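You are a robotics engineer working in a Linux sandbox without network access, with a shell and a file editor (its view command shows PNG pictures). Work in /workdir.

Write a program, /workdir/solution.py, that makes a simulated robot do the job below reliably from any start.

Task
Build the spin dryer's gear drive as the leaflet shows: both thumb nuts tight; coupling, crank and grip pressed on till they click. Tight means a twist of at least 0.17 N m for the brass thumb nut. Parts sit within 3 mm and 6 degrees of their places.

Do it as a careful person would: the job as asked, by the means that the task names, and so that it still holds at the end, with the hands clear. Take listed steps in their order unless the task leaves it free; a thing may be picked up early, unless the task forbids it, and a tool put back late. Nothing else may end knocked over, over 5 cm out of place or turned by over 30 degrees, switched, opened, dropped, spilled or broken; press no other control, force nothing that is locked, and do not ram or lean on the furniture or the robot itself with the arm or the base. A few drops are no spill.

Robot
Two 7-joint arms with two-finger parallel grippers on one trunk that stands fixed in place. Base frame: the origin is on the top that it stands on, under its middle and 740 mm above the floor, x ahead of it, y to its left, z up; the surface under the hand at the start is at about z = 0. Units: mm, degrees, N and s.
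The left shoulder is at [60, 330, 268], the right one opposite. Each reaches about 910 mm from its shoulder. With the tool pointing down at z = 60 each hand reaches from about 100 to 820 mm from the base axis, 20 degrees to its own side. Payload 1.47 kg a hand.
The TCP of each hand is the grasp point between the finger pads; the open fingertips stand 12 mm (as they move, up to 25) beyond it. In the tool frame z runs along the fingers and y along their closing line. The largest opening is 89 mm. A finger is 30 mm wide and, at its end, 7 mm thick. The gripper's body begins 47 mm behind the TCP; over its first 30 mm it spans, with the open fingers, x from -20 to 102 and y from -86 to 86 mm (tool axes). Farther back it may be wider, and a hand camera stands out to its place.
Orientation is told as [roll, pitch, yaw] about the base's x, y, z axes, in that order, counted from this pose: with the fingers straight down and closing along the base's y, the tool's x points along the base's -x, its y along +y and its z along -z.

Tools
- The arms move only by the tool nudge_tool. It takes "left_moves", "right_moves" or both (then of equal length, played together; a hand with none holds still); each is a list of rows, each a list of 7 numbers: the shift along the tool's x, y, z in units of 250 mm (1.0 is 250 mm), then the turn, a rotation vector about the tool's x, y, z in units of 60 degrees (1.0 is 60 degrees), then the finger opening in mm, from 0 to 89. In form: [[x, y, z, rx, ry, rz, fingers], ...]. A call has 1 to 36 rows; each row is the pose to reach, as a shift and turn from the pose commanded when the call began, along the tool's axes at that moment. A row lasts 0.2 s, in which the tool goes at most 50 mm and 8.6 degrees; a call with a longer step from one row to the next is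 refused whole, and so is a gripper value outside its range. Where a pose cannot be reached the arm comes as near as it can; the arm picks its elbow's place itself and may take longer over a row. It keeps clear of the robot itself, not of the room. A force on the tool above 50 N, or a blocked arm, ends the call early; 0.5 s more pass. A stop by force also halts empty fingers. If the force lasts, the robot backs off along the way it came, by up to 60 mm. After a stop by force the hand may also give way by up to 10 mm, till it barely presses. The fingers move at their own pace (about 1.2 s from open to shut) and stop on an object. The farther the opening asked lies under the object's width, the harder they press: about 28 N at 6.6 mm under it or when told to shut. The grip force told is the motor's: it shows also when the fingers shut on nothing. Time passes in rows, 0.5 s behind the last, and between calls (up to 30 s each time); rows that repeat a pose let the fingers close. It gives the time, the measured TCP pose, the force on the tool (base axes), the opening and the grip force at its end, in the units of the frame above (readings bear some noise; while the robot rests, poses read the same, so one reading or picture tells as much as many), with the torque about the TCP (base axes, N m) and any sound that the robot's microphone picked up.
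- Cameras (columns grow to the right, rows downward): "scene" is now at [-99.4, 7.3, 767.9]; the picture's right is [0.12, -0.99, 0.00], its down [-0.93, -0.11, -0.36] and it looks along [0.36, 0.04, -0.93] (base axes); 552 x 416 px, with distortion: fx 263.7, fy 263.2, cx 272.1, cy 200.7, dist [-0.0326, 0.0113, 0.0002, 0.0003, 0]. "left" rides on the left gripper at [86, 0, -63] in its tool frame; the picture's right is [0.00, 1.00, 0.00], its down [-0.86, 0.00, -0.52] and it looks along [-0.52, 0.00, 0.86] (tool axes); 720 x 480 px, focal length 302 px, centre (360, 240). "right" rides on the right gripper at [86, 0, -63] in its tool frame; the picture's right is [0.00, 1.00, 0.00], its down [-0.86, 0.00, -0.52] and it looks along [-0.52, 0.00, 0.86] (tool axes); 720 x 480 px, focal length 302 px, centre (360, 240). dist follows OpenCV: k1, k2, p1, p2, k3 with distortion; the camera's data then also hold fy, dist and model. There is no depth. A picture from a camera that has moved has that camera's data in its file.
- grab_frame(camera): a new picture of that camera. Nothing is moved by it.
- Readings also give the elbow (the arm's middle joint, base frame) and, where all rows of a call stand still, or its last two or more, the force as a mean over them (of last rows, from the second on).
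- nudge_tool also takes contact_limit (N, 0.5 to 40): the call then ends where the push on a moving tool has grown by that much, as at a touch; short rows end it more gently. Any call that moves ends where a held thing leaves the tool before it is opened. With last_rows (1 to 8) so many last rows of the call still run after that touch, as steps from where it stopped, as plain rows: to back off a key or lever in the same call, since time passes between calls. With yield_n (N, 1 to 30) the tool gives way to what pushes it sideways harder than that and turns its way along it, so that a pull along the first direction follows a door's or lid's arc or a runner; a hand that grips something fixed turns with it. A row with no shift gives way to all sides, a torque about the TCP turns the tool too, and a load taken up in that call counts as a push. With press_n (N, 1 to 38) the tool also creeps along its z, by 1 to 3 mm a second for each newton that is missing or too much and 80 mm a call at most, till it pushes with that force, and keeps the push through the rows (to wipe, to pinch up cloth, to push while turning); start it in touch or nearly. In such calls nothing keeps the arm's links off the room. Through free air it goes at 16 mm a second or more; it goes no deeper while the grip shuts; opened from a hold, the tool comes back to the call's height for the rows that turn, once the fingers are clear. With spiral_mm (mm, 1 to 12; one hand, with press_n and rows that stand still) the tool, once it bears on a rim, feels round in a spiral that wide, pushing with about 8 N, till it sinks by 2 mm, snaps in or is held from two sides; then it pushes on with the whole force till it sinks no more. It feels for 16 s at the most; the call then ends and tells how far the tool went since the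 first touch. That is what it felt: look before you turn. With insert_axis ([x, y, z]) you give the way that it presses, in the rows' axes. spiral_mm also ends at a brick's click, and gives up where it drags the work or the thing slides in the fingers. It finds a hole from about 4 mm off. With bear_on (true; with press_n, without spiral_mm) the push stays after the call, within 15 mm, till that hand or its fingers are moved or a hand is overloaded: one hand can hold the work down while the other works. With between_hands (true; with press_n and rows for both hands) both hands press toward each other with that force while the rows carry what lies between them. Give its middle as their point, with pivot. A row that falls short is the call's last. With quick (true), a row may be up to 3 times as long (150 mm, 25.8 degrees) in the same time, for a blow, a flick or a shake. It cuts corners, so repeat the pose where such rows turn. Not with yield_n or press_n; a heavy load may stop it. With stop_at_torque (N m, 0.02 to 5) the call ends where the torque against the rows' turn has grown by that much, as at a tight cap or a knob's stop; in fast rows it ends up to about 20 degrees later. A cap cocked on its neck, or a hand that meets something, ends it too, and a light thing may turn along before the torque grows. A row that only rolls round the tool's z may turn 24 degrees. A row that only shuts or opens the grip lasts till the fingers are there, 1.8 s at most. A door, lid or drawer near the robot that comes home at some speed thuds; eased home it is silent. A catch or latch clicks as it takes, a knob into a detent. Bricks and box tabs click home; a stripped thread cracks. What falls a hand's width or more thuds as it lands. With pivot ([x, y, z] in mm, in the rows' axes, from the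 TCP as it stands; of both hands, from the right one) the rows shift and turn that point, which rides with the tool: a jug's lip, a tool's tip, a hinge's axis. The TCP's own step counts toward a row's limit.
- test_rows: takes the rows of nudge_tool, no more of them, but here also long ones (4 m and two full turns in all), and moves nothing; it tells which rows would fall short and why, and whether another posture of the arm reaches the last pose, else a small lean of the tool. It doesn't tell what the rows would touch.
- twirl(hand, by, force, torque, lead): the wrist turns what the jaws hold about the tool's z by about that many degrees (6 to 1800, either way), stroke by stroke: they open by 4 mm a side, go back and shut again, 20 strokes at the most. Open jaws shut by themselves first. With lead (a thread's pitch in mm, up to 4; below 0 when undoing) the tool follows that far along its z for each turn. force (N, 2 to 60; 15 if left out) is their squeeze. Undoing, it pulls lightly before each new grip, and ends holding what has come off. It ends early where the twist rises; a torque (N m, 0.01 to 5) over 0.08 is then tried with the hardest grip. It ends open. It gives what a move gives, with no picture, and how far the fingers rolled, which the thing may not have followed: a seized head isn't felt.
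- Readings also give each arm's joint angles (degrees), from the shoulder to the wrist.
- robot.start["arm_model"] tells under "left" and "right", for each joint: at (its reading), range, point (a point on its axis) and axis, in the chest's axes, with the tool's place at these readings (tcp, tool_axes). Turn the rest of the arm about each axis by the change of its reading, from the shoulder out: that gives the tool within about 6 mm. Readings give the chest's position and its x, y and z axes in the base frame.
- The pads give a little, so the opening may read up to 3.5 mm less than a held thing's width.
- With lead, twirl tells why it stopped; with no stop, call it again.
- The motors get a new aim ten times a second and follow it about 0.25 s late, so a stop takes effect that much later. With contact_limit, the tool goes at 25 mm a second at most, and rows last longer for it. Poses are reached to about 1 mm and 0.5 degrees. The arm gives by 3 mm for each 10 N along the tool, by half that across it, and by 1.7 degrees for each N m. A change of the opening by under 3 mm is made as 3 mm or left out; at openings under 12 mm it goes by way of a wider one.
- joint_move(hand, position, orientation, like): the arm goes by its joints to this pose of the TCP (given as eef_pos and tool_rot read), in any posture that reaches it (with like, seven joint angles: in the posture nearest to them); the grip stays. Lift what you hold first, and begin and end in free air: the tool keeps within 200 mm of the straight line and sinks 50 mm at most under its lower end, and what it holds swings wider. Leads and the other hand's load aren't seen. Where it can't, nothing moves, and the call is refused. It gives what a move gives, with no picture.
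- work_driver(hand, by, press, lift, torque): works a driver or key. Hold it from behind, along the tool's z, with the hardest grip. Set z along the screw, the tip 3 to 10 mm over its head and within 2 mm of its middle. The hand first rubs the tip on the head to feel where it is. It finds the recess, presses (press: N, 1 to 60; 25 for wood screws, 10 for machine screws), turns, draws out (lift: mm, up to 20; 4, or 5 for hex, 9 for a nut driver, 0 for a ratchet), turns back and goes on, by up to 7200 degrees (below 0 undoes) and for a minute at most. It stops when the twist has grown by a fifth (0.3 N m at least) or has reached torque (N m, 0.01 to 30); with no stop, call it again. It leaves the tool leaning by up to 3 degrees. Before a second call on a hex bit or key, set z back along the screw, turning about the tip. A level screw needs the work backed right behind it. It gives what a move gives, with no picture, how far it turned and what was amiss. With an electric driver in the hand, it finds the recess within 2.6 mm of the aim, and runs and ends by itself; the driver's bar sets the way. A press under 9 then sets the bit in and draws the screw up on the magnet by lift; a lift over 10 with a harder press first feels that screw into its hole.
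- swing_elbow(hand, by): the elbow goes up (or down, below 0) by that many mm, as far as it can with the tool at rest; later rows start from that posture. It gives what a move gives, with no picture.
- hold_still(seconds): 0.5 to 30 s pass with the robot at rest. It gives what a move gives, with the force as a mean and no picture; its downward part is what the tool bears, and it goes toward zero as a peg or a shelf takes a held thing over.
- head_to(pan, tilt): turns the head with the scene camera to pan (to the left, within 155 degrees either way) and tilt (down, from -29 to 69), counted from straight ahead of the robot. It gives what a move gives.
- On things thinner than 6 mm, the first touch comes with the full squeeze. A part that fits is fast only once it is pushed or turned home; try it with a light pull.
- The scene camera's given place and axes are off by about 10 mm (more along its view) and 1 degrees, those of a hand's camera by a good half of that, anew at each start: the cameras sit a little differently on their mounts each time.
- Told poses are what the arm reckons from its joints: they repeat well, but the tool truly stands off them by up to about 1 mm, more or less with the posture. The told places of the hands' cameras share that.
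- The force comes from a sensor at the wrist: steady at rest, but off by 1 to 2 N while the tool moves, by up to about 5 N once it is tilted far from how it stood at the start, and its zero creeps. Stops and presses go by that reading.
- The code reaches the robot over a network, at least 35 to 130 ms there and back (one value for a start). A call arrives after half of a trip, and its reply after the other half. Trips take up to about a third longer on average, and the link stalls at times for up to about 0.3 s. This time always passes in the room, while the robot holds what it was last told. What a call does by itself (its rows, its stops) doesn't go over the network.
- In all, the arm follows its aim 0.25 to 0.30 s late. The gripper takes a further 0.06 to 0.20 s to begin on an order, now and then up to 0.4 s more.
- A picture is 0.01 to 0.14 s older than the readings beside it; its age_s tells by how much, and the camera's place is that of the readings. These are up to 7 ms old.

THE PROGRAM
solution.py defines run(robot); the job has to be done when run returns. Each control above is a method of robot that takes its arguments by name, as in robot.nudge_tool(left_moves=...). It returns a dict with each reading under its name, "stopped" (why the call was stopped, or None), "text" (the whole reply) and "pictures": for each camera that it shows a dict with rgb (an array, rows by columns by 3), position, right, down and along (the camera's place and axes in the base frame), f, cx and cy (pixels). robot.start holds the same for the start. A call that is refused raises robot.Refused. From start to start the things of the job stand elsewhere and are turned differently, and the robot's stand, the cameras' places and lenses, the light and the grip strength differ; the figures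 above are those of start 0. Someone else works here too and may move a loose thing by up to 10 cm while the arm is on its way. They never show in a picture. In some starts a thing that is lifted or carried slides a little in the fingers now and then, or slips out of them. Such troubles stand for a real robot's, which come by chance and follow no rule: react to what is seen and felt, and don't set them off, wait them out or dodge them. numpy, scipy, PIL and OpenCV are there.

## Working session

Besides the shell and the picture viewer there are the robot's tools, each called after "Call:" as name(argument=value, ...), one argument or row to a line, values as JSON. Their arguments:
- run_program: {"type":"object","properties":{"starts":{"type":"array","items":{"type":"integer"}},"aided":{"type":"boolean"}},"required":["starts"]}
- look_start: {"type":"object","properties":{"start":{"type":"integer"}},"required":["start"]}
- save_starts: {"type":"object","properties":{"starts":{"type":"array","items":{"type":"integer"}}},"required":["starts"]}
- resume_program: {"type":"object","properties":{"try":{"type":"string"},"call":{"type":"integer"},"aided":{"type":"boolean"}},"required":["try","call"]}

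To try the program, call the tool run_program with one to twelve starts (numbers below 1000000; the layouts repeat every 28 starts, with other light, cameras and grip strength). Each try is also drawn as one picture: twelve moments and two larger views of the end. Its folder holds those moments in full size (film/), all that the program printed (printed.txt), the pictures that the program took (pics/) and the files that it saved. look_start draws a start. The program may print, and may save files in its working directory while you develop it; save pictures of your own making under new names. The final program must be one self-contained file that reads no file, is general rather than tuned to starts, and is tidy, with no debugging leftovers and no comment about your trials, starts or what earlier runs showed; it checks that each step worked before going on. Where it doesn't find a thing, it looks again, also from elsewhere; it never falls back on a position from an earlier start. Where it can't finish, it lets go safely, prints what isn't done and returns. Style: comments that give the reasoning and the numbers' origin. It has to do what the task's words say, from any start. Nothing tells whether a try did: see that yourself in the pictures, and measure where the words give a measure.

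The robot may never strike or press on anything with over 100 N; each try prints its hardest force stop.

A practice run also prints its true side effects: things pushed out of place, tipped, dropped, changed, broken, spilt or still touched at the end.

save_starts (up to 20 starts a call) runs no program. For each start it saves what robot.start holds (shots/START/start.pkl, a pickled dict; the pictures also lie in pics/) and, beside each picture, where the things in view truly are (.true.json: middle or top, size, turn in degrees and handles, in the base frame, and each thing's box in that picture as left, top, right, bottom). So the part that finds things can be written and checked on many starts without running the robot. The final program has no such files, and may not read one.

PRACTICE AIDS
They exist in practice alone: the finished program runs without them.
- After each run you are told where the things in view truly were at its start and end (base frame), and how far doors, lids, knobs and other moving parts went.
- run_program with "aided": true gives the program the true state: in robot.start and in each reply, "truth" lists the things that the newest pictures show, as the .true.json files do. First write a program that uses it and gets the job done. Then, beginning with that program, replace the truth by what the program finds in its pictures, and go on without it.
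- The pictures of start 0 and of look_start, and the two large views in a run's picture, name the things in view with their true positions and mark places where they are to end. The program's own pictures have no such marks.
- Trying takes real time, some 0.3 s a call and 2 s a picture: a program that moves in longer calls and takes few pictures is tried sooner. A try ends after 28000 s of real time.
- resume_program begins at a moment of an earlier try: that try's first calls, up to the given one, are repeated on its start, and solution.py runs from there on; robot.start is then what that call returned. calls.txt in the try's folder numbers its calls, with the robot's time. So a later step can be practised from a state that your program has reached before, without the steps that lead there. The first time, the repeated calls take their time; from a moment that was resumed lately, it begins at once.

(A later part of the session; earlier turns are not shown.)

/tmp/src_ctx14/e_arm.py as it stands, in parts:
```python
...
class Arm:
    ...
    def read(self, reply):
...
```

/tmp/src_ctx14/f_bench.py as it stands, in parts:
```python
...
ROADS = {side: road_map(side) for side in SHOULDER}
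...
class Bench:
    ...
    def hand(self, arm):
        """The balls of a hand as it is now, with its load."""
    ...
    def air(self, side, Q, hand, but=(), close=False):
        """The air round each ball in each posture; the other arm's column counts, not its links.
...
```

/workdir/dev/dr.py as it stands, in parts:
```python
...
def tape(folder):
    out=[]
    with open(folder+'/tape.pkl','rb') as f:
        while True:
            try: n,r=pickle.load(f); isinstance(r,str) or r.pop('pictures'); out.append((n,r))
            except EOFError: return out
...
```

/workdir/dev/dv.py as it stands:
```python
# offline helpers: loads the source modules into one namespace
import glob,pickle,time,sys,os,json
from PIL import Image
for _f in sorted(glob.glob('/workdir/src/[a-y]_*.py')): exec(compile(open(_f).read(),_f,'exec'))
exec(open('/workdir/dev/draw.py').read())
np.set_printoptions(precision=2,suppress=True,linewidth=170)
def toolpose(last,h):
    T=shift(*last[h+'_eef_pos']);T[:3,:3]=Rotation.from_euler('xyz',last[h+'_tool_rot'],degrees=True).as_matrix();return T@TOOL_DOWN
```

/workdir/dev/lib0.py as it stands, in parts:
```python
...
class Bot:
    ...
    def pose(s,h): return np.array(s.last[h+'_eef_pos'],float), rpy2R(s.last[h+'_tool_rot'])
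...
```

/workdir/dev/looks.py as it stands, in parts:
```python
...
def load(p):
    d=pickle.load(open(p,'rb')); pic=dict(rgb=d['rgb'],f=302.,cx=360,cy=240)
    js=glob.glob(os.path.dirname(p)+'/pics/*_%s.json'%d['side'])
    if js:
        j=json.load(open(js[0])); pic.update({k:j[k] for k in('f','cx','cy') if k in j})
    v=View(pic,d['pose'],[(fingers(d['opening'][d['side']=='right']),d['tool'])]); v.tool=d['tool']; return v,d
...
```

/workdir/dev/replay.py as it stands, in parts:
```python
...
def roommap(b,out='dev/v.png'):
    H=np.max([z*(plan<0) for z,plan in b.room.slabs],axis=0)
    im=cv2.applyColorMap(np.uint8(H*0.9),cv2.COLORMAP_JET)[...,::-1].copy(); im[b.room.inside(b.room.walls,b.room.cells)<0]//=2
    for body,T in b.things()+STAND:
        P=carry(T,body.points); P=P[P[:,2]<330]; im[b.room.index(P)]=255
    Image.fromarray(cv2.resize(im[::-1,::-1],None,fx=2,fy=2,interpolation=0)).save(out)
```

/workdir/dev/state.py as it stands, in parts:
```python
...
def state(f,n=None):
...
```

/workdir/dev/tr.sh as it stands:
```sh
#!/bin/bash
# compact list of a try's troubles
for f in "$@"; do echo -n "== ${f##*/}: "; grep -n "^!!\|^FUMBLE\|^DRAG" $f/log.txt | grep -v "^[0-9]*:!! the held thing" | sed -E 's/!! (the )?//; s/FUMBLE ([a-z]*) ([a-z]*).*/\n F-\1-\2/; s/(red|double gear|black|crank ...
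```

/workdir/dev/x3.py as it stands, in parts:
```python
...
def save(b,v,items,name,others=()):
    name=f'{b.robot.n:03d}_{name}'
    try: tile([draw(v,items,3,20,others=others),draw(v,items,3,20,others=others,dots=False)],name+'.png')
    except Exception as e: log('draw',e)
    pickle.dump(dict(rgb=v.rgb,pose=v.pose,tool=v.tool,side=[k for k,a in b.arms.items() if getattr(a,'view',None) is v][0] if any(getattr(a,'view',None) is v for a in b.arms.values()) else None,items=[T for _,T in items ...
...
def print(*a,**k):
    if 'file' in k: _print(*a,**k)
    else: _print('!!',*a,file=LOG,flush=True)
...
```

Call:
run_program(
  starts=[183,189,190,195,196,197,198,199,138,139,140,141],
  aided=true,
)

```text
start 183: the program ran to its end; ended at 1300 s after 662 calls; force stops 0; side effects: none; picture: runs/045_start183/film.png
truly, at the start (base frame, mm): red pinion middle [60.0, -65.0, 28.0], turned 105.0 degrees; white double gear middle [155.0, -41.0, 16.0], turned -80.0 degrees; black spacer middle [185.0, 128.0, 7.0], turned 46.0 degrees; yellow crank gear middle [237.0, 48.0, 31.0], turned -58.0 degrees; silver bridge plate middle [308.0, -445.0, 18.0], turned -94.0 degrees; brass thumb nut middle [333.0, -267.0, 7.0], turned 125.0 degrees; brass thumb nut middle [222.0, -345.0, 7.0], turned -7.0 degrees; green coupling middle [151.0, -133.0, 8.0], turned 123.0 degrees; grey crank middle [37.0, -147.0, 11.0], turned -117.0 degrees; black crank grip middle [335.0, -165.0, 11.0], turned -149.0 degrees; gear drive leaflet middle [513.0, -247.0, 133.0], turned -99.0 degrees; bridge rest middle [308.0, -448.0, 7.0], turned -94.0 degrees
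truly, at the end (base frame, mm): white double gear middle [242.0, -169.0, 28.0], turned 5.0 degrees; yellow crank gear middle [245.0, -132.0, 54.0], turned -155.0 degrees; silver bridge plate middle [242.0, -162.0, 48.0], turned -95.0 degrees; brass thumb nut middle [236.0, -251.0, 58.0], turned 166.0 degrees; brass thumb nut middle [249.0, -75.0, 58.0], turned -160.0 degrees; green coupling middle [239.0, -203.0, 67.0], turned 25.0 degrees; grey crank middle [248.0, -100.0, 92.0], turned -95.0 degrees; black crank grip middle [251.0, -68.0, 103.0], turned 7.0 degrees; gear drive leaflet middle [513.0, -247.0, 133.0], turned -99.0 degrees; bridge rest middle [309.0, -448.0, 7.0], turned -94.0 degrees
done: 10 troubles 1 cpu 151

start 189: the program ran to its end; ended at 1701 s after 837 calls; force stops 0; side effects: none; picture: runs/045_start189/film.png
truly, at the start (base frame, mm): red pinion middle [76.0, -76.0, 28.0], turned 165.0 degrees; white double gear middle [416.0, -217.0, 16.0], turned 76.0 degrees; black spacer middle [472.0, -305.0, 7.0], turned 42.0 degrees; yellow crank gear middle [203.0, -372.0, 31.0], turned 132.0 degrees; silver bridge plate middle [378.0, -537.0, 18.0], turned -103.0 degrees; brass thumb nut middle [317.0, -155.0, 7.0], turned 146.0 degrees; brass thumb nut middle [283.0, -699.0, 7.0], turned -5.0 degrees; green coupling middle [212.0, -624.0, 8.0], turned -86.0 degrees; grey crank middle [271.0, -521.0, 11.0], turned 85.0 degrees; black crank grip middle [509.0, -538.0, 11.0], turned -72.0 degrees
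truly, at the end (base frame, mm): white double gear middle [321.0, -311.0, 28.0], turned -1.0 degrees; black spacer middle [319.0, -275.0, 17.0], turned 71.0 degrees; yellow crank gear middle [319.0, -274.0, 54.0], turned -147.0 degrees; silver bridge plate middle [321.0, -304.0, 48.0], turned -87.0 degrees; brass thumb nut middle [316.0, -217.0, 58.0], turned 101.0 degrees; brass thumb nut middle [326.0, -392.0, 58.0], turned -98.0 degrees; green coupling middle [323.0, -345.0, 68.0], turned -87.0 degrees; grey crank middle [318.0, -242.0, 92.0], turned -87.0 degrees; black crank grip middle [316.0, -210.0, 103.0], turned -118.0 degrees; gear drive leaflet middle [621.0, -244.0, 133.0], turned -87.0 degrees; yellow spares bin middle [560.0, 259.0, 35.0], turned -89.0 degrees; bridge rest middle [416.0, -547.0, 7.0], turned -139.0 degrees; yellow spares bin middle [340.0, 257.0, 35.0], turned -84.0 degrees
done: 10 troubles 13 cpu 356

start 190: the program ran to its end; ended at 1598 s after 802 calls; force stops 0; side effects: none; picture: runs/045_start190/film.png
truly, at the start (base frame, mm): red pinion middle [111.0, -60.0, 28.0], turned 79.0 degrees; white double gear middle [-44.0, 177.0, 16.0], turned -83.0 degrees; black spacer middle [264.0, -152.0, 7.0], turned -60.0 degrees; yellow crank gear middle [124.0, 128.0, 31.0], turned 33.0 degrees; silver bridge plate middle [394.0, -169.0, 18.0], turned -76.0 degrees; brass thumb nut middle [297.0, 98.0, 7.0], turned -108.0 degrees; brass thumb nut middle [321.0, -360.0, 7.0], turned 63.0 degrees; green coupling middle [227.0, -229.0, 8.0], turned -9.0 degrees; grey crank middle [178.0, -164.0, 11.0], turned 7.0 degrees; black crank grip middle [350.0, -1.0, 11.0], turned -121.0 degrees; yellow spares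 bin middle [642.0, -421.0, 35.0], turned -56.0 degrees; yellow spares bin middle [800.0, -267.0, 35.0], turned -50.0 degrees; bridge rest middle [395.0, -171.0, 7.0], turned -76.0 degrees; gear drive leaflet middle [544.0, 90.0, 133.0], turned -38.0 degrees
truly, at the end (base frame, mm): red pinion middle [263.0, -45.0, 40.0], turned -124.0 degrees; white double gear middle [241.0, -20.0, 28.0], turned 114.0 degrees; yellow crank gear middle [218.0, 9.0, 54.0], turned 133.0 degrees; silver bridge plate middle [238.0, -15.0, 48.0], turned -51.0 degrees; brass thumb nut middle [182.0, 54.0, 59.0], turned 16.0 degrees; brass thumb nut middle [293.0, -83.0, 58.0], turned 42.0 degrees; green coupling middle [263.0, -45.0, 67.0], turned 72.0 degrees; grey crank middle [199.0, 33.0, 93.0], turned -51.0 degrees; black crank grip middle [179.0, 58.0, 104.0], turned -120.0 degrees; bridge rest middle [396.0, -171.0, 7.0], turned -76.0 degrees; gear drive leaflet middle [544.0, 90.0, 133.0], turned -38.0 degrees
done: 10 troubles 12 cpu 299

start 195: the program ran to its end; ended at 1218 s after 613 calls; force stops 0; side effects: none; picture: runs/045_start195/film.png
truly, at the start (base frame, mm): red pinion middle [209.0, -347.0, 28.0], turned 143.0 degrees; white double gear middle [559.0, -95.0, 16.0], turned -93.0 degrees; black spacer middle [354.0, -95.0, 7.0], turned 132.0 degrees; yellow crank gear middle [396.0, -393.0, 31.0], turned 65.0 degrees; silver bridge plate middle [334.0, -648.0, 18.0], turned -101.0 degrees; brass thumb nut middle [187.0, -602.0, 7.0], turned -114.0 degrees; brass thumb nut middle [368.0, -196.0, 7.0], turned 179.0 degrees; grey crank middle [272.0, -505.0, 11.0], turned 119.0 degrees; black crank grip middle [94.0, -734.0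, 11.0], turned -81.0 degrees; yellow spares bin middle [417.0, 198.0, 35.0], turned -94.0 degrees; yellow spares bin middle [634.0, 162.0, 35.0], turned -99.0 degrees; bridge rest middle [333.0, -650.0, 7.0], turned -101.0 degrees; yellow spares bin middle [291.0, -925.0, 35.0], turned -102.0 degrees; gear drive leaflet middle [588.0, -391.0, 133.0], turned -94.0 degrees
truly, at the end (base frame, mm): white double gear middle [299.0, -358.0, 28.0], turned -87.0 degrees; black spacer middle [303.0, -322.0, 17.0], turned 152.0 degrees; yellow crank gear middle [304.0, -321.0, 54.0], turned -98.0 degrees; silver bridge plate middle [300.0, -351.0, 48.0], turned -97.0 degrees; brass thumb nut middle [311.0, -264.0, 58.0], turned -74.0 degrees; brass thumb nut middle [289.0, -439.0, 58.0], turned -6.0 degrees; green coupling middle [295.0, -392.0, 68.0], turned -5.0 degrees; grey crank middle [308.0, -290.0, 92.0], turned -98.0 degrees; black crank grip middle [313.0, -258.0, 103.0], turned -133.0 degrees; yellow spares bin middle [634.0, 162.0, 35.0], turned -99.0 degrees; gear drive leaflet middle [588.0, -391.0, 133.0], turned -94.0 degrees; yellow spares bin middle [417.0, 198.0, 35.0], turned -94.0 degrees; bridge rest middle [333.0, -650.0, 7.0], turned -101.0 degrees
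done: 10 troubles 3 cpu 138

start 196: the program ran to its end; ended at 1744 s after 888 calls; force stops 0; side effects: none; picture: runs/045_start196/film.png
truly, at the start (base frame, mm): red pinion middle [354.0, 391.0, 28.0], turned 146.0 degrees; white double gear middle [301.0, 190.0, 16.0], turned 124.0 degrees; black spacer middle [138.0, 193.0, 7.0], turned 121.0 degrees; yellow crank gear middle [236.0, 384.0, 31.0], turned 52.0 degrees; silver bridge plate middle [215.0, -46.0, 18.0], turned -96.0 degrees; brass thumb nut middle [139.0, 134.0, 7.0], turned -155.0 degrees; brass thumb nut middle [102.0, 18.0, 7.0], turned 108.0 degrees; green coupling middle [327.0, 48.0, 8.0], turned -68.0 degrees; grey crank middle [37.0, 119.0, 11.0], turned 80.0 degrees; black crank grip middle [281.0, -231.0, 11.0], turned -77.0 degrees; gear drive leaflet middle [499.0, 139.0, 133.0], turned -85.0 degrees; bridge rest middle [214.0, -48.0, 7.0], turned -96.0 degrees; yellow spares bin middle [489.0, 737.0, 35.0], turned -93.0 degrees; yellow spares bin middle [269.0, 751.0, 35.0], turned -88.0 degrees
truly, at the end (base frame, mm): red pinion middle [208.0, 152.0, 40.0], turned -43.0 degrees; white double gear middle [210.0, 185.0, 28.0], turned -22.0 degrees; yellow crank gear middle [210.0, 223.0, 54.0], turned 87.0 degrees; silver bridge plate middle [209.0, 193.0, 48.0], turned -91.0 degrees; brass thumb nut middle [211.0, 280.0, 58.0], turned -31.0 degrees; brass thumb nut middle [208.0, 104.0, 58.0], turned -40.0 degrees; green coupling middle [208.0, 152.0, 67.0], turned 12.0 degrees; grey crank middle [212.0, 255.0, 92.0], turned -93.0 degrees; black crank grip middle [214.0, 287.0, 103.0], turned -160.0 degrees; gear drive leaflet middle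 [499.0, 139.0, 133.0], turned -85.0 degrees; bridge rest middle [213.0, -49.0, 7.0], turned -96.0 degrees
done: 10 troubles 7 cpu 282

start 197: the program ran to its end; ended at 1358 s after 677 calls; force stops 0; side effects: none; picture: runs/045_start197/film.png
truly, at the start (base frame, mm): red pinion middle [210.0, 21.0, 28.0], turned 56.0 degrees; white double gear middle [392.0, -36.0, 16.0], turned -170.0 degrees; black spacer middle [493.0, -64.0, 7.0], turned -14.0 degrees; yellow crank gear middle [209.0, -224.0, 31.0], turned -54.0 degrees; silver bridge plate middle [458.0, -390.0, 18.0], turned -115.0 degrees; brass thumb nut middle [223.0, -70.0, 7.0], turned -159.0 degrees; brass thumb nut middle [402.0, -582.0, 7.0], turned -51.0 degrees; green coupling middle [308.0, -539.0, 8.0], turned 175.0 degrees; grey crank middle [223.0, -392.0, 11.0], turned 142.0 degrees; black crank grip middle [245.0, -672.0, 11.0], turned -25.0 degrees
truly, at the end (base frame, mm): white double gear middle [347.0, -274.0, 28.0], turned 40.0 degrees; yellow crank gear middle [345.0, -238.0, 54.0], turned -147.0 degrees; silver bridge plate middle [346.0, -268.0, 48.0], turned -87.0 degrees; brass thumb nut middle [342.0, -180.0, 58.0], turned -81.0 degrees; brass thumb nut middle [351.0, -356.0, 58.0], turned -138.0 degrees; green coupling middle [348.0, -308.0, 67.0], turned -76.0 degrees; grey crank middle [344.0, -207.0, 93.0], turned -87.0 degrees; black crank grip middle [343.0, -175.0, 104.0], turned 60.0 degrees; bridge rest middle [457.0, -393.0, 7.0], turned -115.0 degrees; gear drive leaflet middle [646.0, -358.0, 133.0], turned -86.0 degrees
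done: 10 troubles 11 cpu 199

start 198: the program ran to its end; ended at 1044 s after 535 calls; force stops 0; side effects: none; picture: runs/045_start198/film.png
truly, at the start (base frame, mm): white double gear middle [398.0, -92.0, 16.0], turned 24.0 degrees; black spacer middle [399.0, -8.0, 7.0], turned -98.0 degrees; yellow crank gear middle [235.0, 43.0, 31.0], turned 91.0 degrees; silver bridge plate middle [289.0, -434.0, 18.0], turned -93.0 degrees; brass thumb nut middle [360.0, -279.0, 7.0], turned 177.0 degrees; brass thumb nut middle [332.0, -189.0, 7.0], turned 67.0 degrees; green coupling middle [211.0, -325.0, 8.0], turned -1.0 degrees; grey crank middle [96.0, -83.0, 11.0], turned -78.0 degrees; black crank grip middle [170.0, -147.0, 11.0], turned 3.0 degrees; gear drive leaflet middle [576.0, -123.0, 133.0], turned -96.0 degrees; bridge rest middle [289.0, -436.0, 7.0], turned -93.0 degrees
truly, at the end (base frame, mm): white double gear middle [254.0, -177.0, 28.0], turned -52.0 degrees; yellow crank gear middle [259.0, -140.0, 54.0], turned -152.0 degrees; silver bridge plate middle [255.0, -171.0, 48.0], turned -98.0 degrees; brass thumb nut middle [266.0, -83.0, 59.0], turned -98.0 degrees; brass thumb nut middle [244.0, -258.0, 58.0], turned 118.0 degrees; green coupling middle [250.0, -210.0, 67.0], turned 91.0 degrees; grey crank middle [263.0, -109.0, 92.0], turned -98.0 degrees; black crank grip middle [268.0, -77.0, 103.0], turned 131.0 degrees; gear drive leaflet middle [576.0, -123.0, 133.0], turned -96.0 degrees; bridge rest middle [289.0, -436.0, 7.0], turned -93.0 degrees
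done: 10 troubles 1 cpu 140

start 199: the program ran to its end; ended at 1221 s after 640 calls; force stops 0; side effects: none; picture: runs/045_start199/film.png
truly, at the start (base frame, mm): red pinion middle [104.0, -87.0, 28.0], turned -59.0 degrees; white double gear middle [179.0, 375.0, 16.0], turned -85.0 degrees; black spacer middle [170.0, 32.0, 7.0], turned 162.0 degrees; yellow crank gear middle [173.0, 263.0, 31.0], turned 106.0 degrees; silver bridge plate middle [310.0, -170.0, 18.0], turned -73.0 degrees; brass thumb nut middle [347.0, 98.0, 7.0], turned 168.0 degrees; brass thumb nut middle [245.0, -263.0, 7.0], turned 166.0 degrees; green coupling middle [116.0, 6.0, 8.0], turned 25.0 degrees; grey crank middle [187.0, -111.0, 11.0], turned -50.0 degrees; black crank grip middle [314.0, -323.0, 11.0], turned -93.0 degrees; gear drive leaflet middle [550.0, 77.0, 133.0], turned -76.0 degrees; yellow spares bin middle [592.0, -455.0, 35.0], turned -81.0 degrees; yellow spares bin middle [377.0, -507.0, 35.0], turned -87.0 degrees; bridge rest middle [311.0, -173.0, 7.0], turned -73.0 degrees
truly, at the end (base frame, mm): red pinion middle [241.0, 9.0, 40.0], turned -109.0 degrees; white double gear middle [236.0, 42.0, 28.0], turned -63.0 degrees; yellow crank gear middle [231.0, 79.0, 54.0], turned 154.0 degrees; silver bridge plate middle [235.0, 48.0, 48.0], turned -82.0 degrees; brass thumb nut middle [222.0, 135.0, 59.0], turned 45.0 degrees; brass thumb nut middle [248.0, -39.0, 58.0], turned 131.0 degrees; green coupling middle [241.0, 9.0, 67.0], turned -49.0 degrees; grey crank middle [226.0, 109.0, 92.0], turned -81.0 degrees; black crank grip middle [221.0, 141.0, 104.0], turned 111.0 degrees; gear drive leaflet middle [550.0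, 77.0, 133.0], turned -76.0 degrees; yellow spares bin middle [203.0, 610.0, 35.0], turned -79.0 degrees; yellow spares bin middle [422.0, 632.0, 35.0], turned -84.0 degrees; bridge rest middle [311.0, -173.0, 7.0], turned -73.0 degrees
done: 10 troubles 1 cpu 168

start 138: the program ran to its end; ended at 1132 s after 573 calls; force stops 0; side effects: none; picture: runs/045_start138/film.png
truly, at the start (base frame, mm): red pinion middle [103.0, -165.0, 28.0], turned -77.0 degrees; white double gear middle [329.0, -14.0, 16.0], turned -58.0 degrees; black spacer middle [541.0, -255.0, 7.0], turned 76.0 degrees; yellow crank gear middle [225.0, -171.0, 31.0], turned -156.0 degrees; silver bridge plate middle [330.0, -443.0, 18.0], turned -78.0 degrees; brass thumb nut middle [460.0, -371.0, 7.0], turned 49.0 degrees; brass thumb nut middle [454.0, -439.0, 7.0], turned 89.0 degrees; green coupling middle [531.0, -510.0, 8.0], turned -114.0 degrees; grey crank middle [166.0, -536.0, 11.0], turned -139.0 degrees; black crank grip middle [253.0, -361.0, 11.0], turned 120.0 degrees; bridge rest middle [330.0, -445.0, 7.0], turned -78.0 degrees; yellow spares bin middle [497.0, -806.0, 35.0], turned -88.0 degrees
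truly, at the end (base frame, mm): white double gear middle [365.0, -254.0, 28.0], turned 94.0 degrees; black spacer middle [361.0, -218.0, 17.0], turned 169.0 degrees; yellow crank gear middle [361.0, -218.0, 54.0], turned -141.0 degrees; silver bridge plate middle [366.0, -248.0, 48.0], turned -83.0 degrees; brass thumb nut middle [376.0, -335.0, 58.0], turned -33.0 degrees; brass thumb nut middle [354.0, -161.0, 58.0], turned -61.0 degrees; green coupling middle [370.0, -288.0, 68.0], turned -43.0 degrees; grey crank middle [356.0, -187.0, 93.0], turned -81.0 degrees; black crank grip middle [352.0, -156.0, 104.0], turned 170.0 degrees; gear drive leaflet middle [671.0, -143.0, 133.0], turned -83.0 degrees; bridge rest middle [330.0, -446.0, 7.0], turned -78.0 degrees; yellow spares bin middle [562.0, 332.0, 35.0], turned -85.0 degrees
done: 10 troubles 3 cpu 129

start 139: the program ran to its end; ended at 1106 s after 551 calls; force stops 0; side effects: none; picture: runs/045_start139/film.png
truly, at the start (base frame, mm): red pinion middle [209.0, -347.0, 28.0], turned 143.0 degrees; white double gear middle [559.0, -95.0, 16.0], turned -93.0 degrees; black spacer middle [354.0, -95.0, 7.0], turned 132.0 degrees; yellow crank gear middle [396.0, -393.0, 31.0], turned 65.0 degrees; silver bridge plate middle [334.0, -648.0, 18.0], turned -101.0 degrees; brass thumb nut middle [187.0, -602.0, 7.0], turned -114.0 degrees; brass thumb nut middle [368.0, -196.0, 7.0], turned 179.0 degrees; grey crank middle [272.0, -505.0, 11.0], turned 119.0 degrees; black crank grip middle [94.0, -734.0, 11.0], turned -81.0 degrees; yellow spares bin middle [417.0, 198.0, 35.0], turned -94.0 degrees; bridge rest middle [333.0, -650.0, 7.0], turned -101.0 degrees; yellow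 spares bin middle [291.0, -925.0, 35.0], turned -102.0 degrees; yellow spares bin middle [634.0, 162.0, 35.0], turned -99.0 degrees; gear drive leaflet middle [588.0, -391.0, 133.0], turned -94.0 degrees
truly, at the end (base frame, mm): white double gear middle [299.0, -358.0, 28.0], turned 76.0 degrees; black spacer middle [304.0, -322.0, 17.0], turned 152.0 degrees; yellow crank gear middle [304.0, -321.0, 54.0], turned -96.0 degrees; silver bridge plate middle [301.0, -351.0, 48.0], turned -97.0 degrees; brass thumb nut middle [289.0, -439.0, 58.0], turned -5.0 degrees; brass thumb nut middle [311.0, -264.0, 58.0], turned -86.0 degrees; green coupling middle [295.0, -391.0, 67.0], turned 73.0 degrees; grey crank middle [308.0, -289.0, 92.0], turned -96.0 degrees; black crank grip middle [311.0, -257.0, 103.0], turned -106.0 degrees; gear drive leaflet middle [588.0, -391.0, 133.0], turned -94.0 degrees; yellow spares bin middle [634.0, 162.0, 35.0], turned -99.0 degrees; yellow spares bin middle [417.0, 198.0, 35.0], turned -94.0 degrees; bridge rest middle [333.0, -650.0, 7.0], turned -101.0 degrees
done: 10 troubles 3 cpu 129

start 140: the program ran to its end; ended at 1335 s after 632 calls; force stops 0; side effects: none; picture: runs/045_start140/film.png
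truly, at the start (base frame, mm): red pinion middle [354.0, 391.0, 28.0], turned 146.0 degrees; white double gear middle [301.0, 190.0, 16.0], turned 124.0 degrees; black spacer middle [138.0, 193.0, 7.0], turned 121.0 degrees; yellow crank gear middle [236.0, 384.0, 31.0], turned 52.0 degrees; silver bridge plate middle [215.0, -46.0, 18.0], turned -96.0 degrees; brass thumb nut middle [139.0, 134.0, 7.0], turned -155.0 degrees; brass thumb nut middle [102.0, 18.0, 7.0], turned 108.0 degrees; green coupling middle [327.0, 48.0, 8.0], turned -68.0 degrees; grey crank middle [37.0, 119.0, 11.0], turned 80.0 degrees; black crank grip middle [281.0, -231.0, 11.0], turned -77.0 degrees; gear drive leaflet middle [499.0, 139.0, 133.0], turned -85.0 degrees; bridge rest middle [214.0, -48.0, 7.0], turned -96.0 degrees; yellow spares bin middle [269.0, 751.0, 35.0], turned -88.0 degrees; yellow spares bin middle [489.0, 737.0, 35.0], turned -93.0 degrees
truly, at the end (base frame, mm): red pinion middle [209.0, 152.0, 40.0], turned 115.0 degrees; white double gear middle [209.0, 185.0, 28.0], turned 80.0 degrees; yellow crank gear middle [210.0, 222.0, 54.0], turned 150.0 degrees; silver bridge plate middle [210.0, 192.0, 48.0], turned -91.0 degrees; brass thumb nut middle [208.0, 104.0, 58.0], turned 55.0 degrees; brass thumb nut middle [211.0, 280.0, 59.0], turned 137.0 degrees; green coupling middle [209.0, 152.0, 67.0], turned 33.0 degrees; grey crank middle [210.0, 254.0, 92.0], turned -90.0 degrees; black crank grip middle [210.0, 286.0, 104.0], turned 34.0 degrees; gear drive leaflet middle [499.0, 139.0, 133.0], turned -85.0 degrees; bridge rest middle [214.0, -49.0, 7.0], turned -96.0 degrees
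done: 10 troubles 0 cpu 156

start 141: the program ran to its end; ended at 1064 s after 547 calls; force stops 0; side effects: none; picture: runs/045_start141/film.png
truly, at the start (base frame, mm): red pinion middle [210.0, 21.0, 28.0], turned 56.0 degrees; white double gear middle [392.0, -36.0, 16.0], turned -170.0 degrees; black spacer middle [493.0, -64.0, 7.0], turned -14.0 degrees; yellow crank gear middle [209.0, -224.0, 31.0], turned -54.0 degrees; silver bridge plate middle [458.0, -390.0, 18.0], turned -115.0 degrees; brass thumb nut middle [223.0, -70.0, 7.0], turned -159.0 degrees; brass thumb nut middle [402.0, -582.0, 7.0], turned -51.0 degrees; green coupling middle [308.0, -539.0, 8.0], turned 175.0 degrees; grey crank middle [223.0, -392.0, 11.0], turned 142.0 degrees; black crank grip middle [245.0, -672.0, 11.0], turned -25.0 degrees
truly, at the end (base frame, mm): red pinion middle [349.0, -308.0, 40.0], turned -84.0 degrees; white double gear middle [346.0, -274.0, 28.0], turned -52.0 degrees; black spacer middle [345.0, -238.0, 17.0], turned 13.0 degrees; yellow crank gear middle [345.0, -237.0, 54.0], turned -148.0 degrees; silver bridge plate middle [347.0, -268.0, 48.0], turned -87.0 degrees; brass thumb nut middle [342.0, -180.0, 59.0], turned 73.0 degrees; brass thumb nut middle [351.0, -356.0, 58.0], turned -120.0 degrees; green coupling middle [349.0, -308.0, 68.0], turned -127.0 degrees; grey crank middle [344.0, -205.0, 92.0], turned -89.0 degrees; black crank grip middle [343.0, -173.0, 103.0], turned 177.0 degrees; bridge rest middle [457.0, -393.0, 7.0], turned -115.0 degrees; gear drive leaflet middle [646.0, -358.0, 133.0], turned -86.0 degrees; yellow spares bin middle [586.0, 296.0, 35.0], turned -89.0 degrees
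done: 10 troubles 2 cpu 117
```

```bash
cd /workdir; dev/tr.sh runs/045* | sed 's/ stop the held thing left the tool/ left/g' | cut -c1-700
```

```text
== 045_start138: 106:white gone;537:right arm finds no free way;641:crank grip otherwise;
== 045_start139: 105:left arm finds no free way;108:left arm finds no free way;111:left arm finds no free way;
== 045_start140: 
== 045_start141: 557:crank grip otherwise;655:crank grip is not on its pin;
== 045_start183: 300:nut gone;
== 045_start189: 47:right arm left;48:pinion slipped;120:pinion slipped;157:right arm left;158:pinion slipped;291:spacer gone;424:right arm left;425:bridge slipped;445:DRAG bridge;452:bridge gone;474:bridge otherwise;753:coupling is not on its pin;859:right arm left;860:crank slipped;
== 045_start190: 56:left arm left;57:pinion slipped;365:bridge slipped;435:right arm left;436:nut slipped;448:DRAG nut;449:no hand can get at the nut;493:right arm left;494:nut slipped;508:DRAG nut;509:no hand can get at the nut;572:right arm left;573:nut slipped;952:crank grip gone;
== 045_start195: 557:crank slipped;670:right arm left;671:crank grip slipped;
== 045_start196: 58:fingers missed the crank grip;119:left arm left;120:crank grip slipped;372:bridge slipped;629:coupling gone;775:crank slipped;850:crank slipped;
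== 045_start197: 82:right arm left;83:white slipped;101:white gone;119:white gone;185:left arm left;186:spacer slipped;333:right arm left;334:nut slipped;708:crank grip otherwise;745:right arm left;746:crank grip slipped;
== 045_start198: 190:yellow gone;
== 045_start199: 667:crank grip otherwise;
```

```bash
cd /workdir && f(){ sed -n "$2p" runs/045_start$1/log.txt | grep -v "^#" | cut -c1-175 | grep -v "^  base\|^  insert"; echo; }; f 189 405,490; f 189 725,775; f 190 436,470; f 196 40,75; f 141 630,690; f 139 98,120; f 197 83,135
```

```text
TAKE bridge right [ 0.   0.  26.6] lean 0 rate 16.0 cpu 158
  seen bridge [ 378.2 -537.1   14. ] y-102.4 t0.0 d [-0.7 -0.1] m0.89 TRUTH d[ 0.2 -0.1 -0.5] y-103.0 t0 z[14.0, 21.0]
  seen bridge [ 378.1 -536.7   14. ] y-102.3 t0.0 d [-0.   0.4] m0.70 TRUTH d[ 0.1  0.3 -0.5] y-103.0 t0 z[14.0, 21.0]
  held [-0.1  0.  26.7] m0.86 TRUTH d[ -0.2   0.4 -79.5] y-103.0 t0 z[94.0, 101.0]
MOUNT bridge spin 0 rate 16.0
!! the right arm did not get there: stopped (right hand): the held thing left the tool; the commanded pose is now the measured one
!! the silver bridge plate slipped out of the fingers
CIRCLE [ 365. -388.  147.]
  FREE bridge 0.57 [ 510.7 -420.8   10.4] y-91.1 t167.1 on base [126.9 183.2  10.5] y-4.2 t167.1 TRUTH d[  0.9 -12.8   3. ] y-91.0 t0 z[0.0, 7.0] 16s
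DRAG bridge
  seen bridge None d [0. 0.] m0.30 TRUTH d[  0.9 -12.8   3. ] y-91.0 t0 z[0.0, 7.0]
!! the silver bridge plate is not where it was
CIRCLE [ 509. -421.    4.]
  FREE bridge 0.61 [ 508.8 -417.7   10.5] y88.9 t167.3 on base [123.7 181.5  10.5] y175.8 t167.3 TRUTH d[ 0.6 -9.7  3.1] y-91.0 t0 z[0.0, 7.0] 15s
TAKE bridge right [-63.5   0.   28.9] lean 45 rate 10.2 cpu 247
  seen bridge [ 509.  -407.4    0. ] y-91.2 t0.0 d [-0.8 -5.9] m0.86 TRUTH d[ 0.   0.6 -0.5] y-91.0 t0 z[0.0, 7.0]
!! the silver bridge plate lies otherwise than it seemed
TAKE bridge right [63.5  0.  28.9] lean 45 rate 11.9 cpu 256
  seen bridge [ 509.3 -407.5    0. ] y-91.2 t0.0 d [ 0.3 -0.1] m0.86 TRUTH d[ 0.3  0.5 -0.5] y-91.0 t0 z[0.0, 7.0]
  seen bridge [ 509.4 -407.7    0. ] y-91.2 t0.0 d [ 0.1 -0.2] m0.82 TRUTH d[ 0.4  0.3 -0.5] y-91.0 t0 z[0.0, 7.0]
  held [24.8  0.1 65.3] m0.83 TRUTH d[  1.4  29.5 -69.5] y-92.0 t0 z[69.0, 77.0]
SETDOWN bridge right

MOUNT coupling spin 75 rate 17.2
  load [ 0.3 -0.1 30.6] [-0. -0.  0.] m0.14 TRUTH d[  1.8  -0.  -34.7] y-137.0 t7 z[112.0, 132.0]
  gap -2.9 side [0.2 0.3]
  INSPECT coupling [-0.2  0.   0.2] y74.9 t0.0 m0.19 TRUTH unseen
!! the green coupling is not on its pin
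CIRCLE [ 324. -345.   58.]
  FREE coupling 0.50 [ 511.8 -320.4    0.4] y-171.6 t2.2 on base [ 26.8 189.2   0.6] y-84.8 t2.2 TRUTH d[0.5 0.5 0.4] y-50.0 t0 z[0.0, 16.0] 5s
TAKE coupling right [ 7.   4.1 30.7] lean 45 rate 7.2 cpu 306
  seen coupling [ 511.2 -320.8    0.4] y-168.8 t2.2 d [-0.6 -0.3] m0.67 TRUTH d[-0.1  0.1  0.4] y-50.0 t0 z[0.0, 16.0]
  seen coupling [ 511.6 -320.6    0.4] y-171.1 t2.2 d [0.4 0.2] m0.47 TRUTH d[0.3 0.3 0.4] y-50.0 t0 z[0.0, 16.0]

!! the brass thumb nut slipped out of the fingers
CIRCLE [249.  85. 132.]
  FREE nut 0.46 [246.6  13.7  21.8] y75.7 t55.8 on base [-15.3  24.4  21.8] y126.8 t55.8 TRUTH d[-170.6  -30.9   12.5] y-44.0 t142 z[-1.0, 26.0] 5s
DRAG nut
!! no hand can get at the brass thumb nut
CIRCLE [247.  14.  22.]
  FREE nut 0.60 [405.1  27.5  13.5] y81.0 t177.8 on base [ 73.7 156.3  13.4] y132.1 t177.8 TRUTH d[ -6.7 -15.6  -6. ] y-44.0 t142 z[-1.0, 26.0] 6s
TAKE nut right [-11.5   6.6 -14.7] lean 123 rate 17.6 cpu 187
  seen nut [406.2  26.5  13.5] y80.2 t177.8 d [ 1.1 -0.9] m0.68 TRUTH d[ -5.6 -16.5  -6. ] y-44.0 t142 z[-1.0, 26.0]
  seen nut [406.   26.3  13.5] y79.3 t177.8 d [-0.2 -0.2] m0.54 TRUTH d[ -5.8 -16.7  -6. ] y-44.0 t142 z[-1.0, 26.0]

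TAKE grip left [-29.5  18.   18.9] lean 90 rate 0.7 cpu 46
  seen grip [35.5 91.2 10.9] y170.8 t90.0 d [1.4 1.5] m0.46 TRUTH d[-242.4  340.9   -0.1] y-77.0 t90 z[0.0, 22.0]
  seen grip [34.4 90.  10.9] y169.9 t90.0 d [-1.1 -1.1] m0.41 TRUTH d[-243.3  339.7   -0.1] y-77.0 t90 z[0.0, 22.0]
!! the fingers missed the black crank grip
CIRCLE [34. 90. 11.]
  FREE grip 0.01 [25.5 91.2 10.8] y-95.2 t80.4 on base [ 103.6 -181.8   10.8] y-4.2 t80.4 TRUTH d[-236.9  320.2    2.9] y-77.0 t90 z[0.0, 22.0] 1s
CIRCLE [209. 191.   0.]

  crank [-0.3  0.   0. ] y179.1 t4.6 m0.64
  INSPECT grip [ 0.3 -0.3  2. ] y-119.3 t1.3 m0.82 TRUTH d[ 2.1 -0.7 -1.7] y60.0 t3 z[84.0, 124.0]
PRESS grip
  crank [-0.2  0.   0. ] y173.3 t4.3 m0.48
  INSPECT grip [0.2 6.  1.6] y-113.5 t1.1 m0.60 TRUTH d[ 2.1 -0.7 -1.7] y60.0 t3 z[84.0, 124.0]
!! the black crank grip is not on its pin
CIRCLE [ 349. -176.   83.]
  FREE grip 0.61 [ 342.5 -174.2   84.9] y-133.1 t3.2 on base [-93.2   0.5  85. ] y-46.4 t3.2 TRUTH d[ 1.2 -0.2 -0.1] y60.0 t3 z[84.0, 124.0] 4s
TAKE grip right [ 0.   0.  40.5] lean 0 rate 25.5 cpu 114
  seen grip [ 342.4 -174.1   84.9] y-132.3 t3.2 d [-0.1  0.1] m0.90 TRUTH d[ 1.1 -0.1 -0.1] y60.0 t3 z[84.0, 124.0]
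  seen grip [ 342.9 -174.    84.9] y-128.3 t3.2 d [0.5 0.1] m0.89 TRUTH d[ 1.5  0.  -0.1] y60.0 t3 z[84.0, 124.0]
  held [ 0.7 -0.1 40.6] m0.84 TRUTH d[  1.2  -1.8 -80.1] y60.0 t3 z[164.0, 204.0]
MOUNT grip spin 255 rate 25.6

  INSPECT pinion [-0.   0.1  0. ] y80.6 t0.0 m0.56 TRUTH d[ 0.1 -0.5 -0.2] y46.0 t0 z[12.0, 68.0]
TAKE white right [ 0.3 -1.1 50.4] lean 25 rate 25.7 cpu 46
!! the left arm finds no free way
TAKE white right [ 0.8 -0.8 50.4] lean 25 rate 24.4 cpu 50
!! the left arm finds no free way
TAKE white right [-0.6 -1.  50.4] lean 25 rate 22.3 cpu 53
!! the left arm finds no free way
TAKE white right [ 1.  -0.6 50.4] lean 25 rate 17.4 cpu 57
  seen white [558.7 -94.9   0. ] y2.2 t0.0 d [0.5 0.9] m0.72 TRUTH d[-0.3  0.1  0. ] y-93.0 t0 z[0.0, 32.0]

!! the white double gear slipped out of the fingers
CIRCLE [ 361. -253.  142.]
  FREE white 0.29 [ 450.6 -315.7   15.1] y-177.3 t36.4 on base [ 53.6 101.3  15.2] y-90.5 t36.4 TRUTH d[2.4 0.8 2. ] y-8.0 t29 z[-3.0, 55.0] 9s
TAKE white right [-0.9 -0.9 49.9] lean 22 rate 20.3 cpu 45
  seen white None d [0. 0.] m0.24 TRUTH d[2.4 0.8 2. ] y-8.0 t29 z[-3.0, 55.0]
!! the white double gear is not where it was
CIRCLE [ 451. -316.   15.]
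  FREE white 0.76 [ 461.7 -312.4   12.5] y-147.5 t29.4 on base [ 50.9 112.5  12.6] y-60.7 t29.4 TRUTH d[ 0.6 -0.   0.5] y-8.0 t29 z[-3.0, 55.0] 7s
TAKE white right [ -0.2   2.8 -12.6] lean 170 rate 7.8 cpu 58
  seen white None d [0. 0.] m0.09 TRUTH d[ 18.6 -98.2  -0.9] y51.0 t0 z[0.0, 32.0]
!! the white double gear is not where it was
CIRCLE [ 361. -253.  142.]
  FREE white 0.75 [ 446.4 -215.7    0. ] y-0.1 t0.0 on base [-46.5 102.6   0.1] y86.8 t0.0 TRUTH d[ 0.4 -0.7  0. ] y51.0 t0 z[0.0, 32.0] 10s
TAKE white right [ 0.   0.  47.2] lean 0 rate 17.9 cpu 76
```

```bash
cd /workdir && cat dev/state.py; sed -n 92,112p runs/045_start139/log.txt | cut -c1-200; cat > /tmp/t1.py <<'EOF'
exec(open('/workdir/dev/replay.py').read())
last=None
for k,(name,x) in enumerate(tape('/workdir/runs/045_start189')):
    if isinstance(x,str): continue
    for t in x.get('truth') or []:
        if 'rest' in t['name'] and (t['centre'],t['yaw'])!=last: last=t['centre'],t['yaw']; print(k,last)
EOF
python3 /tmp/t1.py
```

```text
# the bench as it was at a saved look
exec(open('/workdir/dev/replay.py').read())
def state(f,n=None):
    ps=sorted(p for p in glob.glob(f'/workdir/runs/{f}/*.pkl') if p.split('/')[-1][0].isdigit() and 'free' not in p)
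    num=lambda p:int(p.split('/')[-1].split('_')[0]); p=max((p for p in ps if n is None or num(p)<=n),key=num); d=pickle.load(open(p,'rb')); n=n or num(p)
    L=open(f'/workdir/runs/{f}/log.txt').read().split('\n'); tp=tape('/workdir/runs/'+f)
    first=int([l for l in L[:[l[:4] for l in L].index('TAKE')] if l[0]=='#'][-1].split()[0][1:])
    b=rebuild(f,first); b.surveyed=True; mode=False
    for q,(k,T,pl) in zip([b.base]+b.parts,d['all']): q.pose=T; q.placed=q.done=pl
    for l in L:
        if l[:1].isupper(): mode=l.startswith(('CIRCLE','SEARCH'))
        if l[:1]=='#' and first<(k:=int(l.split()[0][1:]))<=n and not isinstance(tp[k][1],str):
            r=_unpack(tp[k][1])
            if tp[k][0]!='grab_frame': [a.read(r) for a in b.arms.values()]
            elif mode: (c,pic),=r['pictures'].items(); b.study(b.arms[c],pic)
    b.chart(); b.find_sectors(); return b
  base [ 299.9 -351.9   -0.1] y-96.8 t0.0 m0.55 
#78 nudge r7[-0.3 0.5 9.5 0 0.3 -0.1 0] contact_limit=6 | t162 295.4 -391.8 77.2 / -0.5 0.6 -62.8 F -0.2 0.2 0.4 Tz 0.0 w 12.5 28.0   
  insert to z 50.6
#79 nudge r17[-0.3 0.3 29.6 0 0 0 0] contact_limit=4 | t164 295.8 -391.8 73.1 / -0.5 0.6 -62.8 F -0.2 0.1 0.4 Tz 0.0 w 12.5 28.2  STOP row 4 (right hand): touch 
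#80 nudge r3[0 0 0 0 0 0 0] press_n=8 spiral_mm=2 | t168 295.1 -391.3 50.8 / 0.2 -0.3 -62.8 F -0.2 -0.2 0.9 Tz 0.0 w 12.5 28.3  STOP row 3 (right hand): it sank and bears again, or is held from two si
  gap 0.2 side [-0.3  0.5]
#81 nudge r1[0 0 0 0 0 0 20.5] | t169 295.3 -391.3 50.7 / 0.2 -0.3 -62.8 F 0.1 -0.2 0 Tz 0.0 w 20.3 0.0   
#82 nudge r8[-0.2 0.1 -79.6 0 0 0 20.5] | t171 294.6 -391 130 / 0.2 -0.3 -62.8 F -0.2 0.2 0.2 Tz 0.0 w 20.3 0.1   
#83 grab_ camera=right 
  base [ 299.8 -351.9   -0.2] y-96.9 t0.0 m0.65 
  INSPECT pinion [-0.   0.1  0. ] y80.6 t0.0 m0.56 TRUTH d[ 0.1 -0.5 -0.2] y46.0 t0 z[12.0, 68.0]
TAKE white right [ 0.3 -1.1 50.4] lean 25 rate 25.7 cpu 46
#84 nudge r1[0 0 0 0 0 0 28.4] | t175 294.6 -391 129.9 / 0.2 -0.3 -62.8 F 0.2 0.4 0.2 Tz 0.0 w 28.4 0.1   
!! the left arm finds no free way
TAKE white right [ 0.8 -0.8 50.4] lean 25 rate 24.4 cpu 50
#85 nudge r1[0 0 0 0 0 0 28.4] | t179 294.6 -391 129.9 / 0.2 -0.3 -62.8 F 0.2 0.1 0.1 Tz 0.0 w 28.4 0.1   
!! the left arm finds no free way
TAKE white right [-0.6 -1.  50.4] lean 25 rate 22.3 cpu 53
#86 nudge r1[0 0 0 0 0 0 28.4] | t183 294.6 -391 129.9 / 0.2 -0.3 -62.8 F -0.1 0.2 0.1 Tz 0.01 w 28.4 0.1   
!! the left arm finds no free way
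TAKE white right [ 1.  -0.6 50.4] lean 25 rate 17.4 cpu 57
3 ([377.0, -539.0, 7.0], -103.0)
315 ([376.0, -539.0, 7.0], -103.0)
322 ([416.0, -547.0, 7.0], -139.0)
```

```bash
cd /workdir && cat > /tmp/t4.py <<'EOF'
exec(open('/workdir/dev/state.py').read())
b=state('045_start139',84)
L,R=b.arms['left'],b.arms['right']
print(L.pose[:3,3],L.joints,b.sectors)
a=b.air('left',L.joints,b.hand(L)); print(a.min(),a.argmin())
N=ROADS['left'][0]; air=b.air('left',N,b.hand(L)).min(1)
print([(int(x),int(air[N[:,0]==x].max())) for x in np.unique(N[:,0])])
roommap(b)
EOF
python3 /tmp/t4.py; sed -n 112,125p runs/045_start139/log.txt | cut -c1-170
```

```text
[577.7 -46.1 280.4] [37.3 36.7 -2.5 57.   1.7 86.3 29.1] {'left': (np.float64(48.0), np.float64(84.0)), 'right': (np.float64(-180.0), np.float64(180.0))}
-1.4369613610683132 0
[(-168, -66), (-156, -62), (-144, -78), (-132, -110), (-120, -137), (-108, -158), (-96, -170), (-84, -175), (-72, -171), (-60, -160), (-48, -140), (-36, -114), (-24, -93), (-12, -76), (0, -56), (12, -33), (24, -2), (36, -1), (48, 0), (60, 2), (72, 5), (84, 8), (96, 11), (108, -3), (120, -25), (132, -33), (144, -45), (156, -55), (168, -62)]
TAKE white right [ 1.  -0.6 50.4] lean 25 rate 17.4 cpu 57
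#87 nudge r1[0 0 0 0 0 0 28.4] | t188 294.6 -391 129.9 / 0.2 -0.3 -62.8 F 0.1 0.3 0 Tz 0.0 w 28.4 0.1   
#88 joint hand=left | t191 497 13.2 419.7 / 0.1 0.1 -126 F 0.2 0.3 -0.3 Tz 0.0 w 49.9 0.0 q 37 18 -1 62 0 100 90  
#89 joint hand=right | t193 452.6 -155.4 150 / 0 0 -66 F -0.1 0 0.1 Tz 0.01 w 28.4 0.0 q 22 -2 2 133 0 49 -90  
#90 joint hand=right | t195 543.2 -88.5 129 / -0.1 -24.7 -28.1 F -0.2 0.7 0.1 Tz -0.03 w 28.4 0.1 q 32 14 0 121 -36 38 -92  
#91 grab_ camera=right 
  seen white [558.7 -94.9   0. ] y2.2 t0.0 d [0.5 0.9] m0.72 TRUTH d[-0.3  0.1  0. ] y-93.0 t0 z[0.0, 32.0]
#92 nudge r19[16.7 1.8 78.8 -0.2 -0.3 -0.1 28.4] contact_limit=8 | t202 560.8 -95.7 50 / -0.2 -25.2 -27.6 F 0 0.8 0 Tz -0.03 w 28.4 0.2   
#93 grab_ camera=right 
  seen white [558.3 -94.7   0. ] y2.3 t0.0 d [-0.3  0.2] m0.64 TRUTH d[-0.7  0.3  0. ] y-93.0 t0 z[0.0, 32.0]
#94 nudge r3[1.2 -0.3 -1 -0.1 0.2 0.3 28.4] contact_limit=8 | t204 558.7 -94.7 50.2 / 0.4 -25.4 -28.3 F -0.2 0.8 -0.3 Tz -0.04 w 28.4 0.1   
#95 nudge r1[0 0 0 0 0 0 0] | t206 558.8 -94.7 50.2 / 0.3 -25.4 -28.3 F 0 0.7 -0.2 Tz -0.03 w 11.9 28.7   
#96 grab_ camera=right 
#97 nudge r7[-2.6 0 -11.7 0 0 0 0] contact_limit=15 | t208 556.6 -93.9 62 / 0.4 -25.4 -28.3 F -0.2 0.8 -0.2 Tz -0.03 w 11.9 27.7   
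```

View /workdir/dev/v.png

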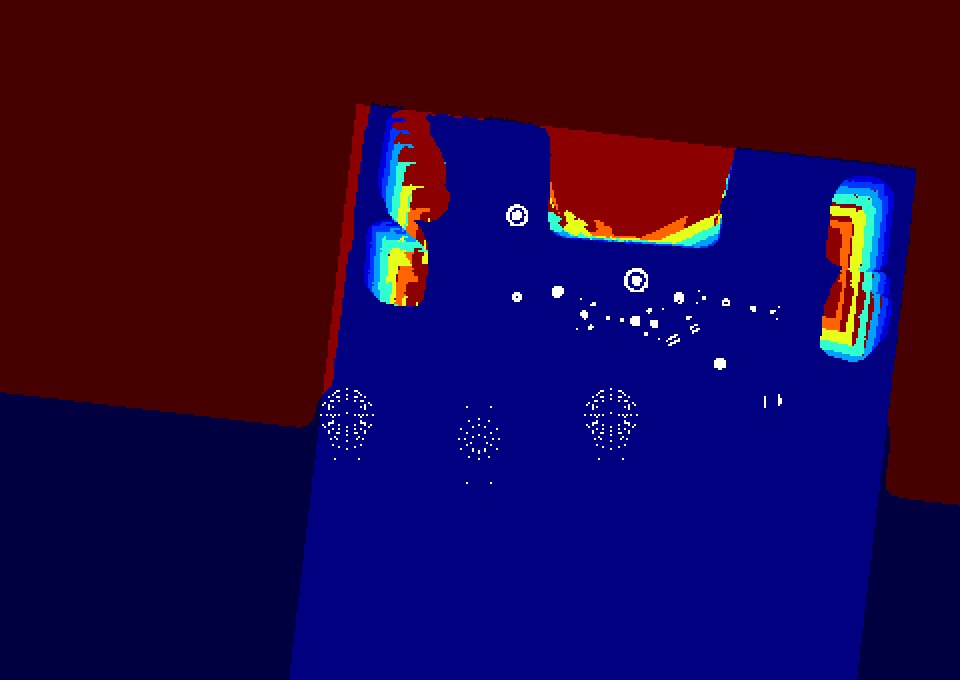

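```bash
cd /workdir && ls runs/045_start196 | grep -E "^0[0-9]{2}_" | tr '\n' ' '; grep -v "^#" runs/045_start196/log.txt | head -4 | cut -c1-330; sed -n 75,135p runs/045_start196/log.txt | grep -v "^#" | cut -c1-250; cat > /tmp/t5.py <<'EOF'
exec(open('/workdir/dev/dv.py').read())
ps=sorted(glob.glob('/workdir/runs/045_start196/0*_grip_seen.pkl'))[:2]
Image.fromarray(np.hstack([pickle.load(open(p,'rb'))['rgb'] for p in ps])).save('/workdir/dev/v.png')
EOF
python3 /tmp/t5.py
```

```text
048_grip_seen.pkl 048_grip_seen.png 050_grip_seen.pkl 050_grip_seen.png 063_grip_free.pkl 063_grip_free.png 082_grip_free.pkl 082_grip_free.png 090_grip_seen.pkl 090_grip_seen.png 092_grip_seen.pkl 092_grip_seen.png 097_grip_shut.pkl 097_grip_shut.png SEARCH
  found base[210. 191.] pinion[352. 391.] white[302. 188.] spacer[136. 193.] yellow[235. 386.] bridge[214. -47.] nut[139. 133.] nut[99. 19.] coupling[328.  46.] crank[ 22. 151.]t90 grip[34. 90.]t90
TAKE grip left [-29.5  18.   18.9] lean 90 rate 0.7 cpu 46
  seen grip [35.5 91.2 10.9] y170.8 t90.0 d [1.4 1.5] m0.46 TRUTH d[-242.4  340.9   -0.1] y-77.0 t90 z[0.0, 22.0]
  FREE grip 0.14 [240.3  12.3   1.3] y175.3 t90.1 on base [178.5  34.4   1.3] y-93.7 t90.1 TRUTH d[-39.1 262.2  -9.7] y-77.0 t90 z[0.0, 22.0] 4s
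SEARCH
  found base[209. 191.] pinion[352. 391.] white[302. 188.] spacer[136. 193.] yellow[235. 386.] bridge[214. -47.] nut[139. 133.] nut[99. 19.] coupling[328.  46.] crank[ 22. 151.]t90 grip[ 279. -211.]t90
TAKE grip left [ 0.  15.2 19. ] lean 90 rate 20.6 cpu 68
  seen grip [ 276.8 -211.9   10.9] y13.6 t90.0 d [-2.  -1.3] m0.82 TRUTH d[ 0.3  0.7 -0.1] y-77.0 t90 z[0.0, 22.0]
  seen grip [ 277.1 -212.5   10.9] y12.7 t90.0 d [ 0.3 -0.6] m0.49 TRUTH d[ 0.2 -0.  -0.1] y-77.0 t90 z[0.0, 22.0]
  held [ 0.2 18.7 14.8] m0.58 TRUTH d[  0.3   0.5 -80. ] y10.0 t90 z[80.0, 103.0]
SETDOWN grip left
!! the left arm did not get there: stopped (left hand): the held thing left the tool; the commanded pose is now the measured one
!! the black crank grip slipped out of the fingers
CIRCLE [ 307. -138.  108.]
  FREE grip 0.85 [ 298.7 -105.3   11. ] y29.6 t90.0 on base [295.   94.9  11. ] y120.6 t90.0 TRUTH d[ 0.1  1.2 -0. ] y29.0 t90 z[-5.0, 26.0] 3s
TAKE grip left [ 0.  19.3 26.9] lean 62 rate 20.4 cpu 81
  seen grip [ 299.6 -106.5   11. ] y30.1 t90.0 d [ 0.9 -1.2] m0.58 TRUTH d[ 1.1  0.1 -0. ] y29.0 t90 z[-5.0, 26.0]
```

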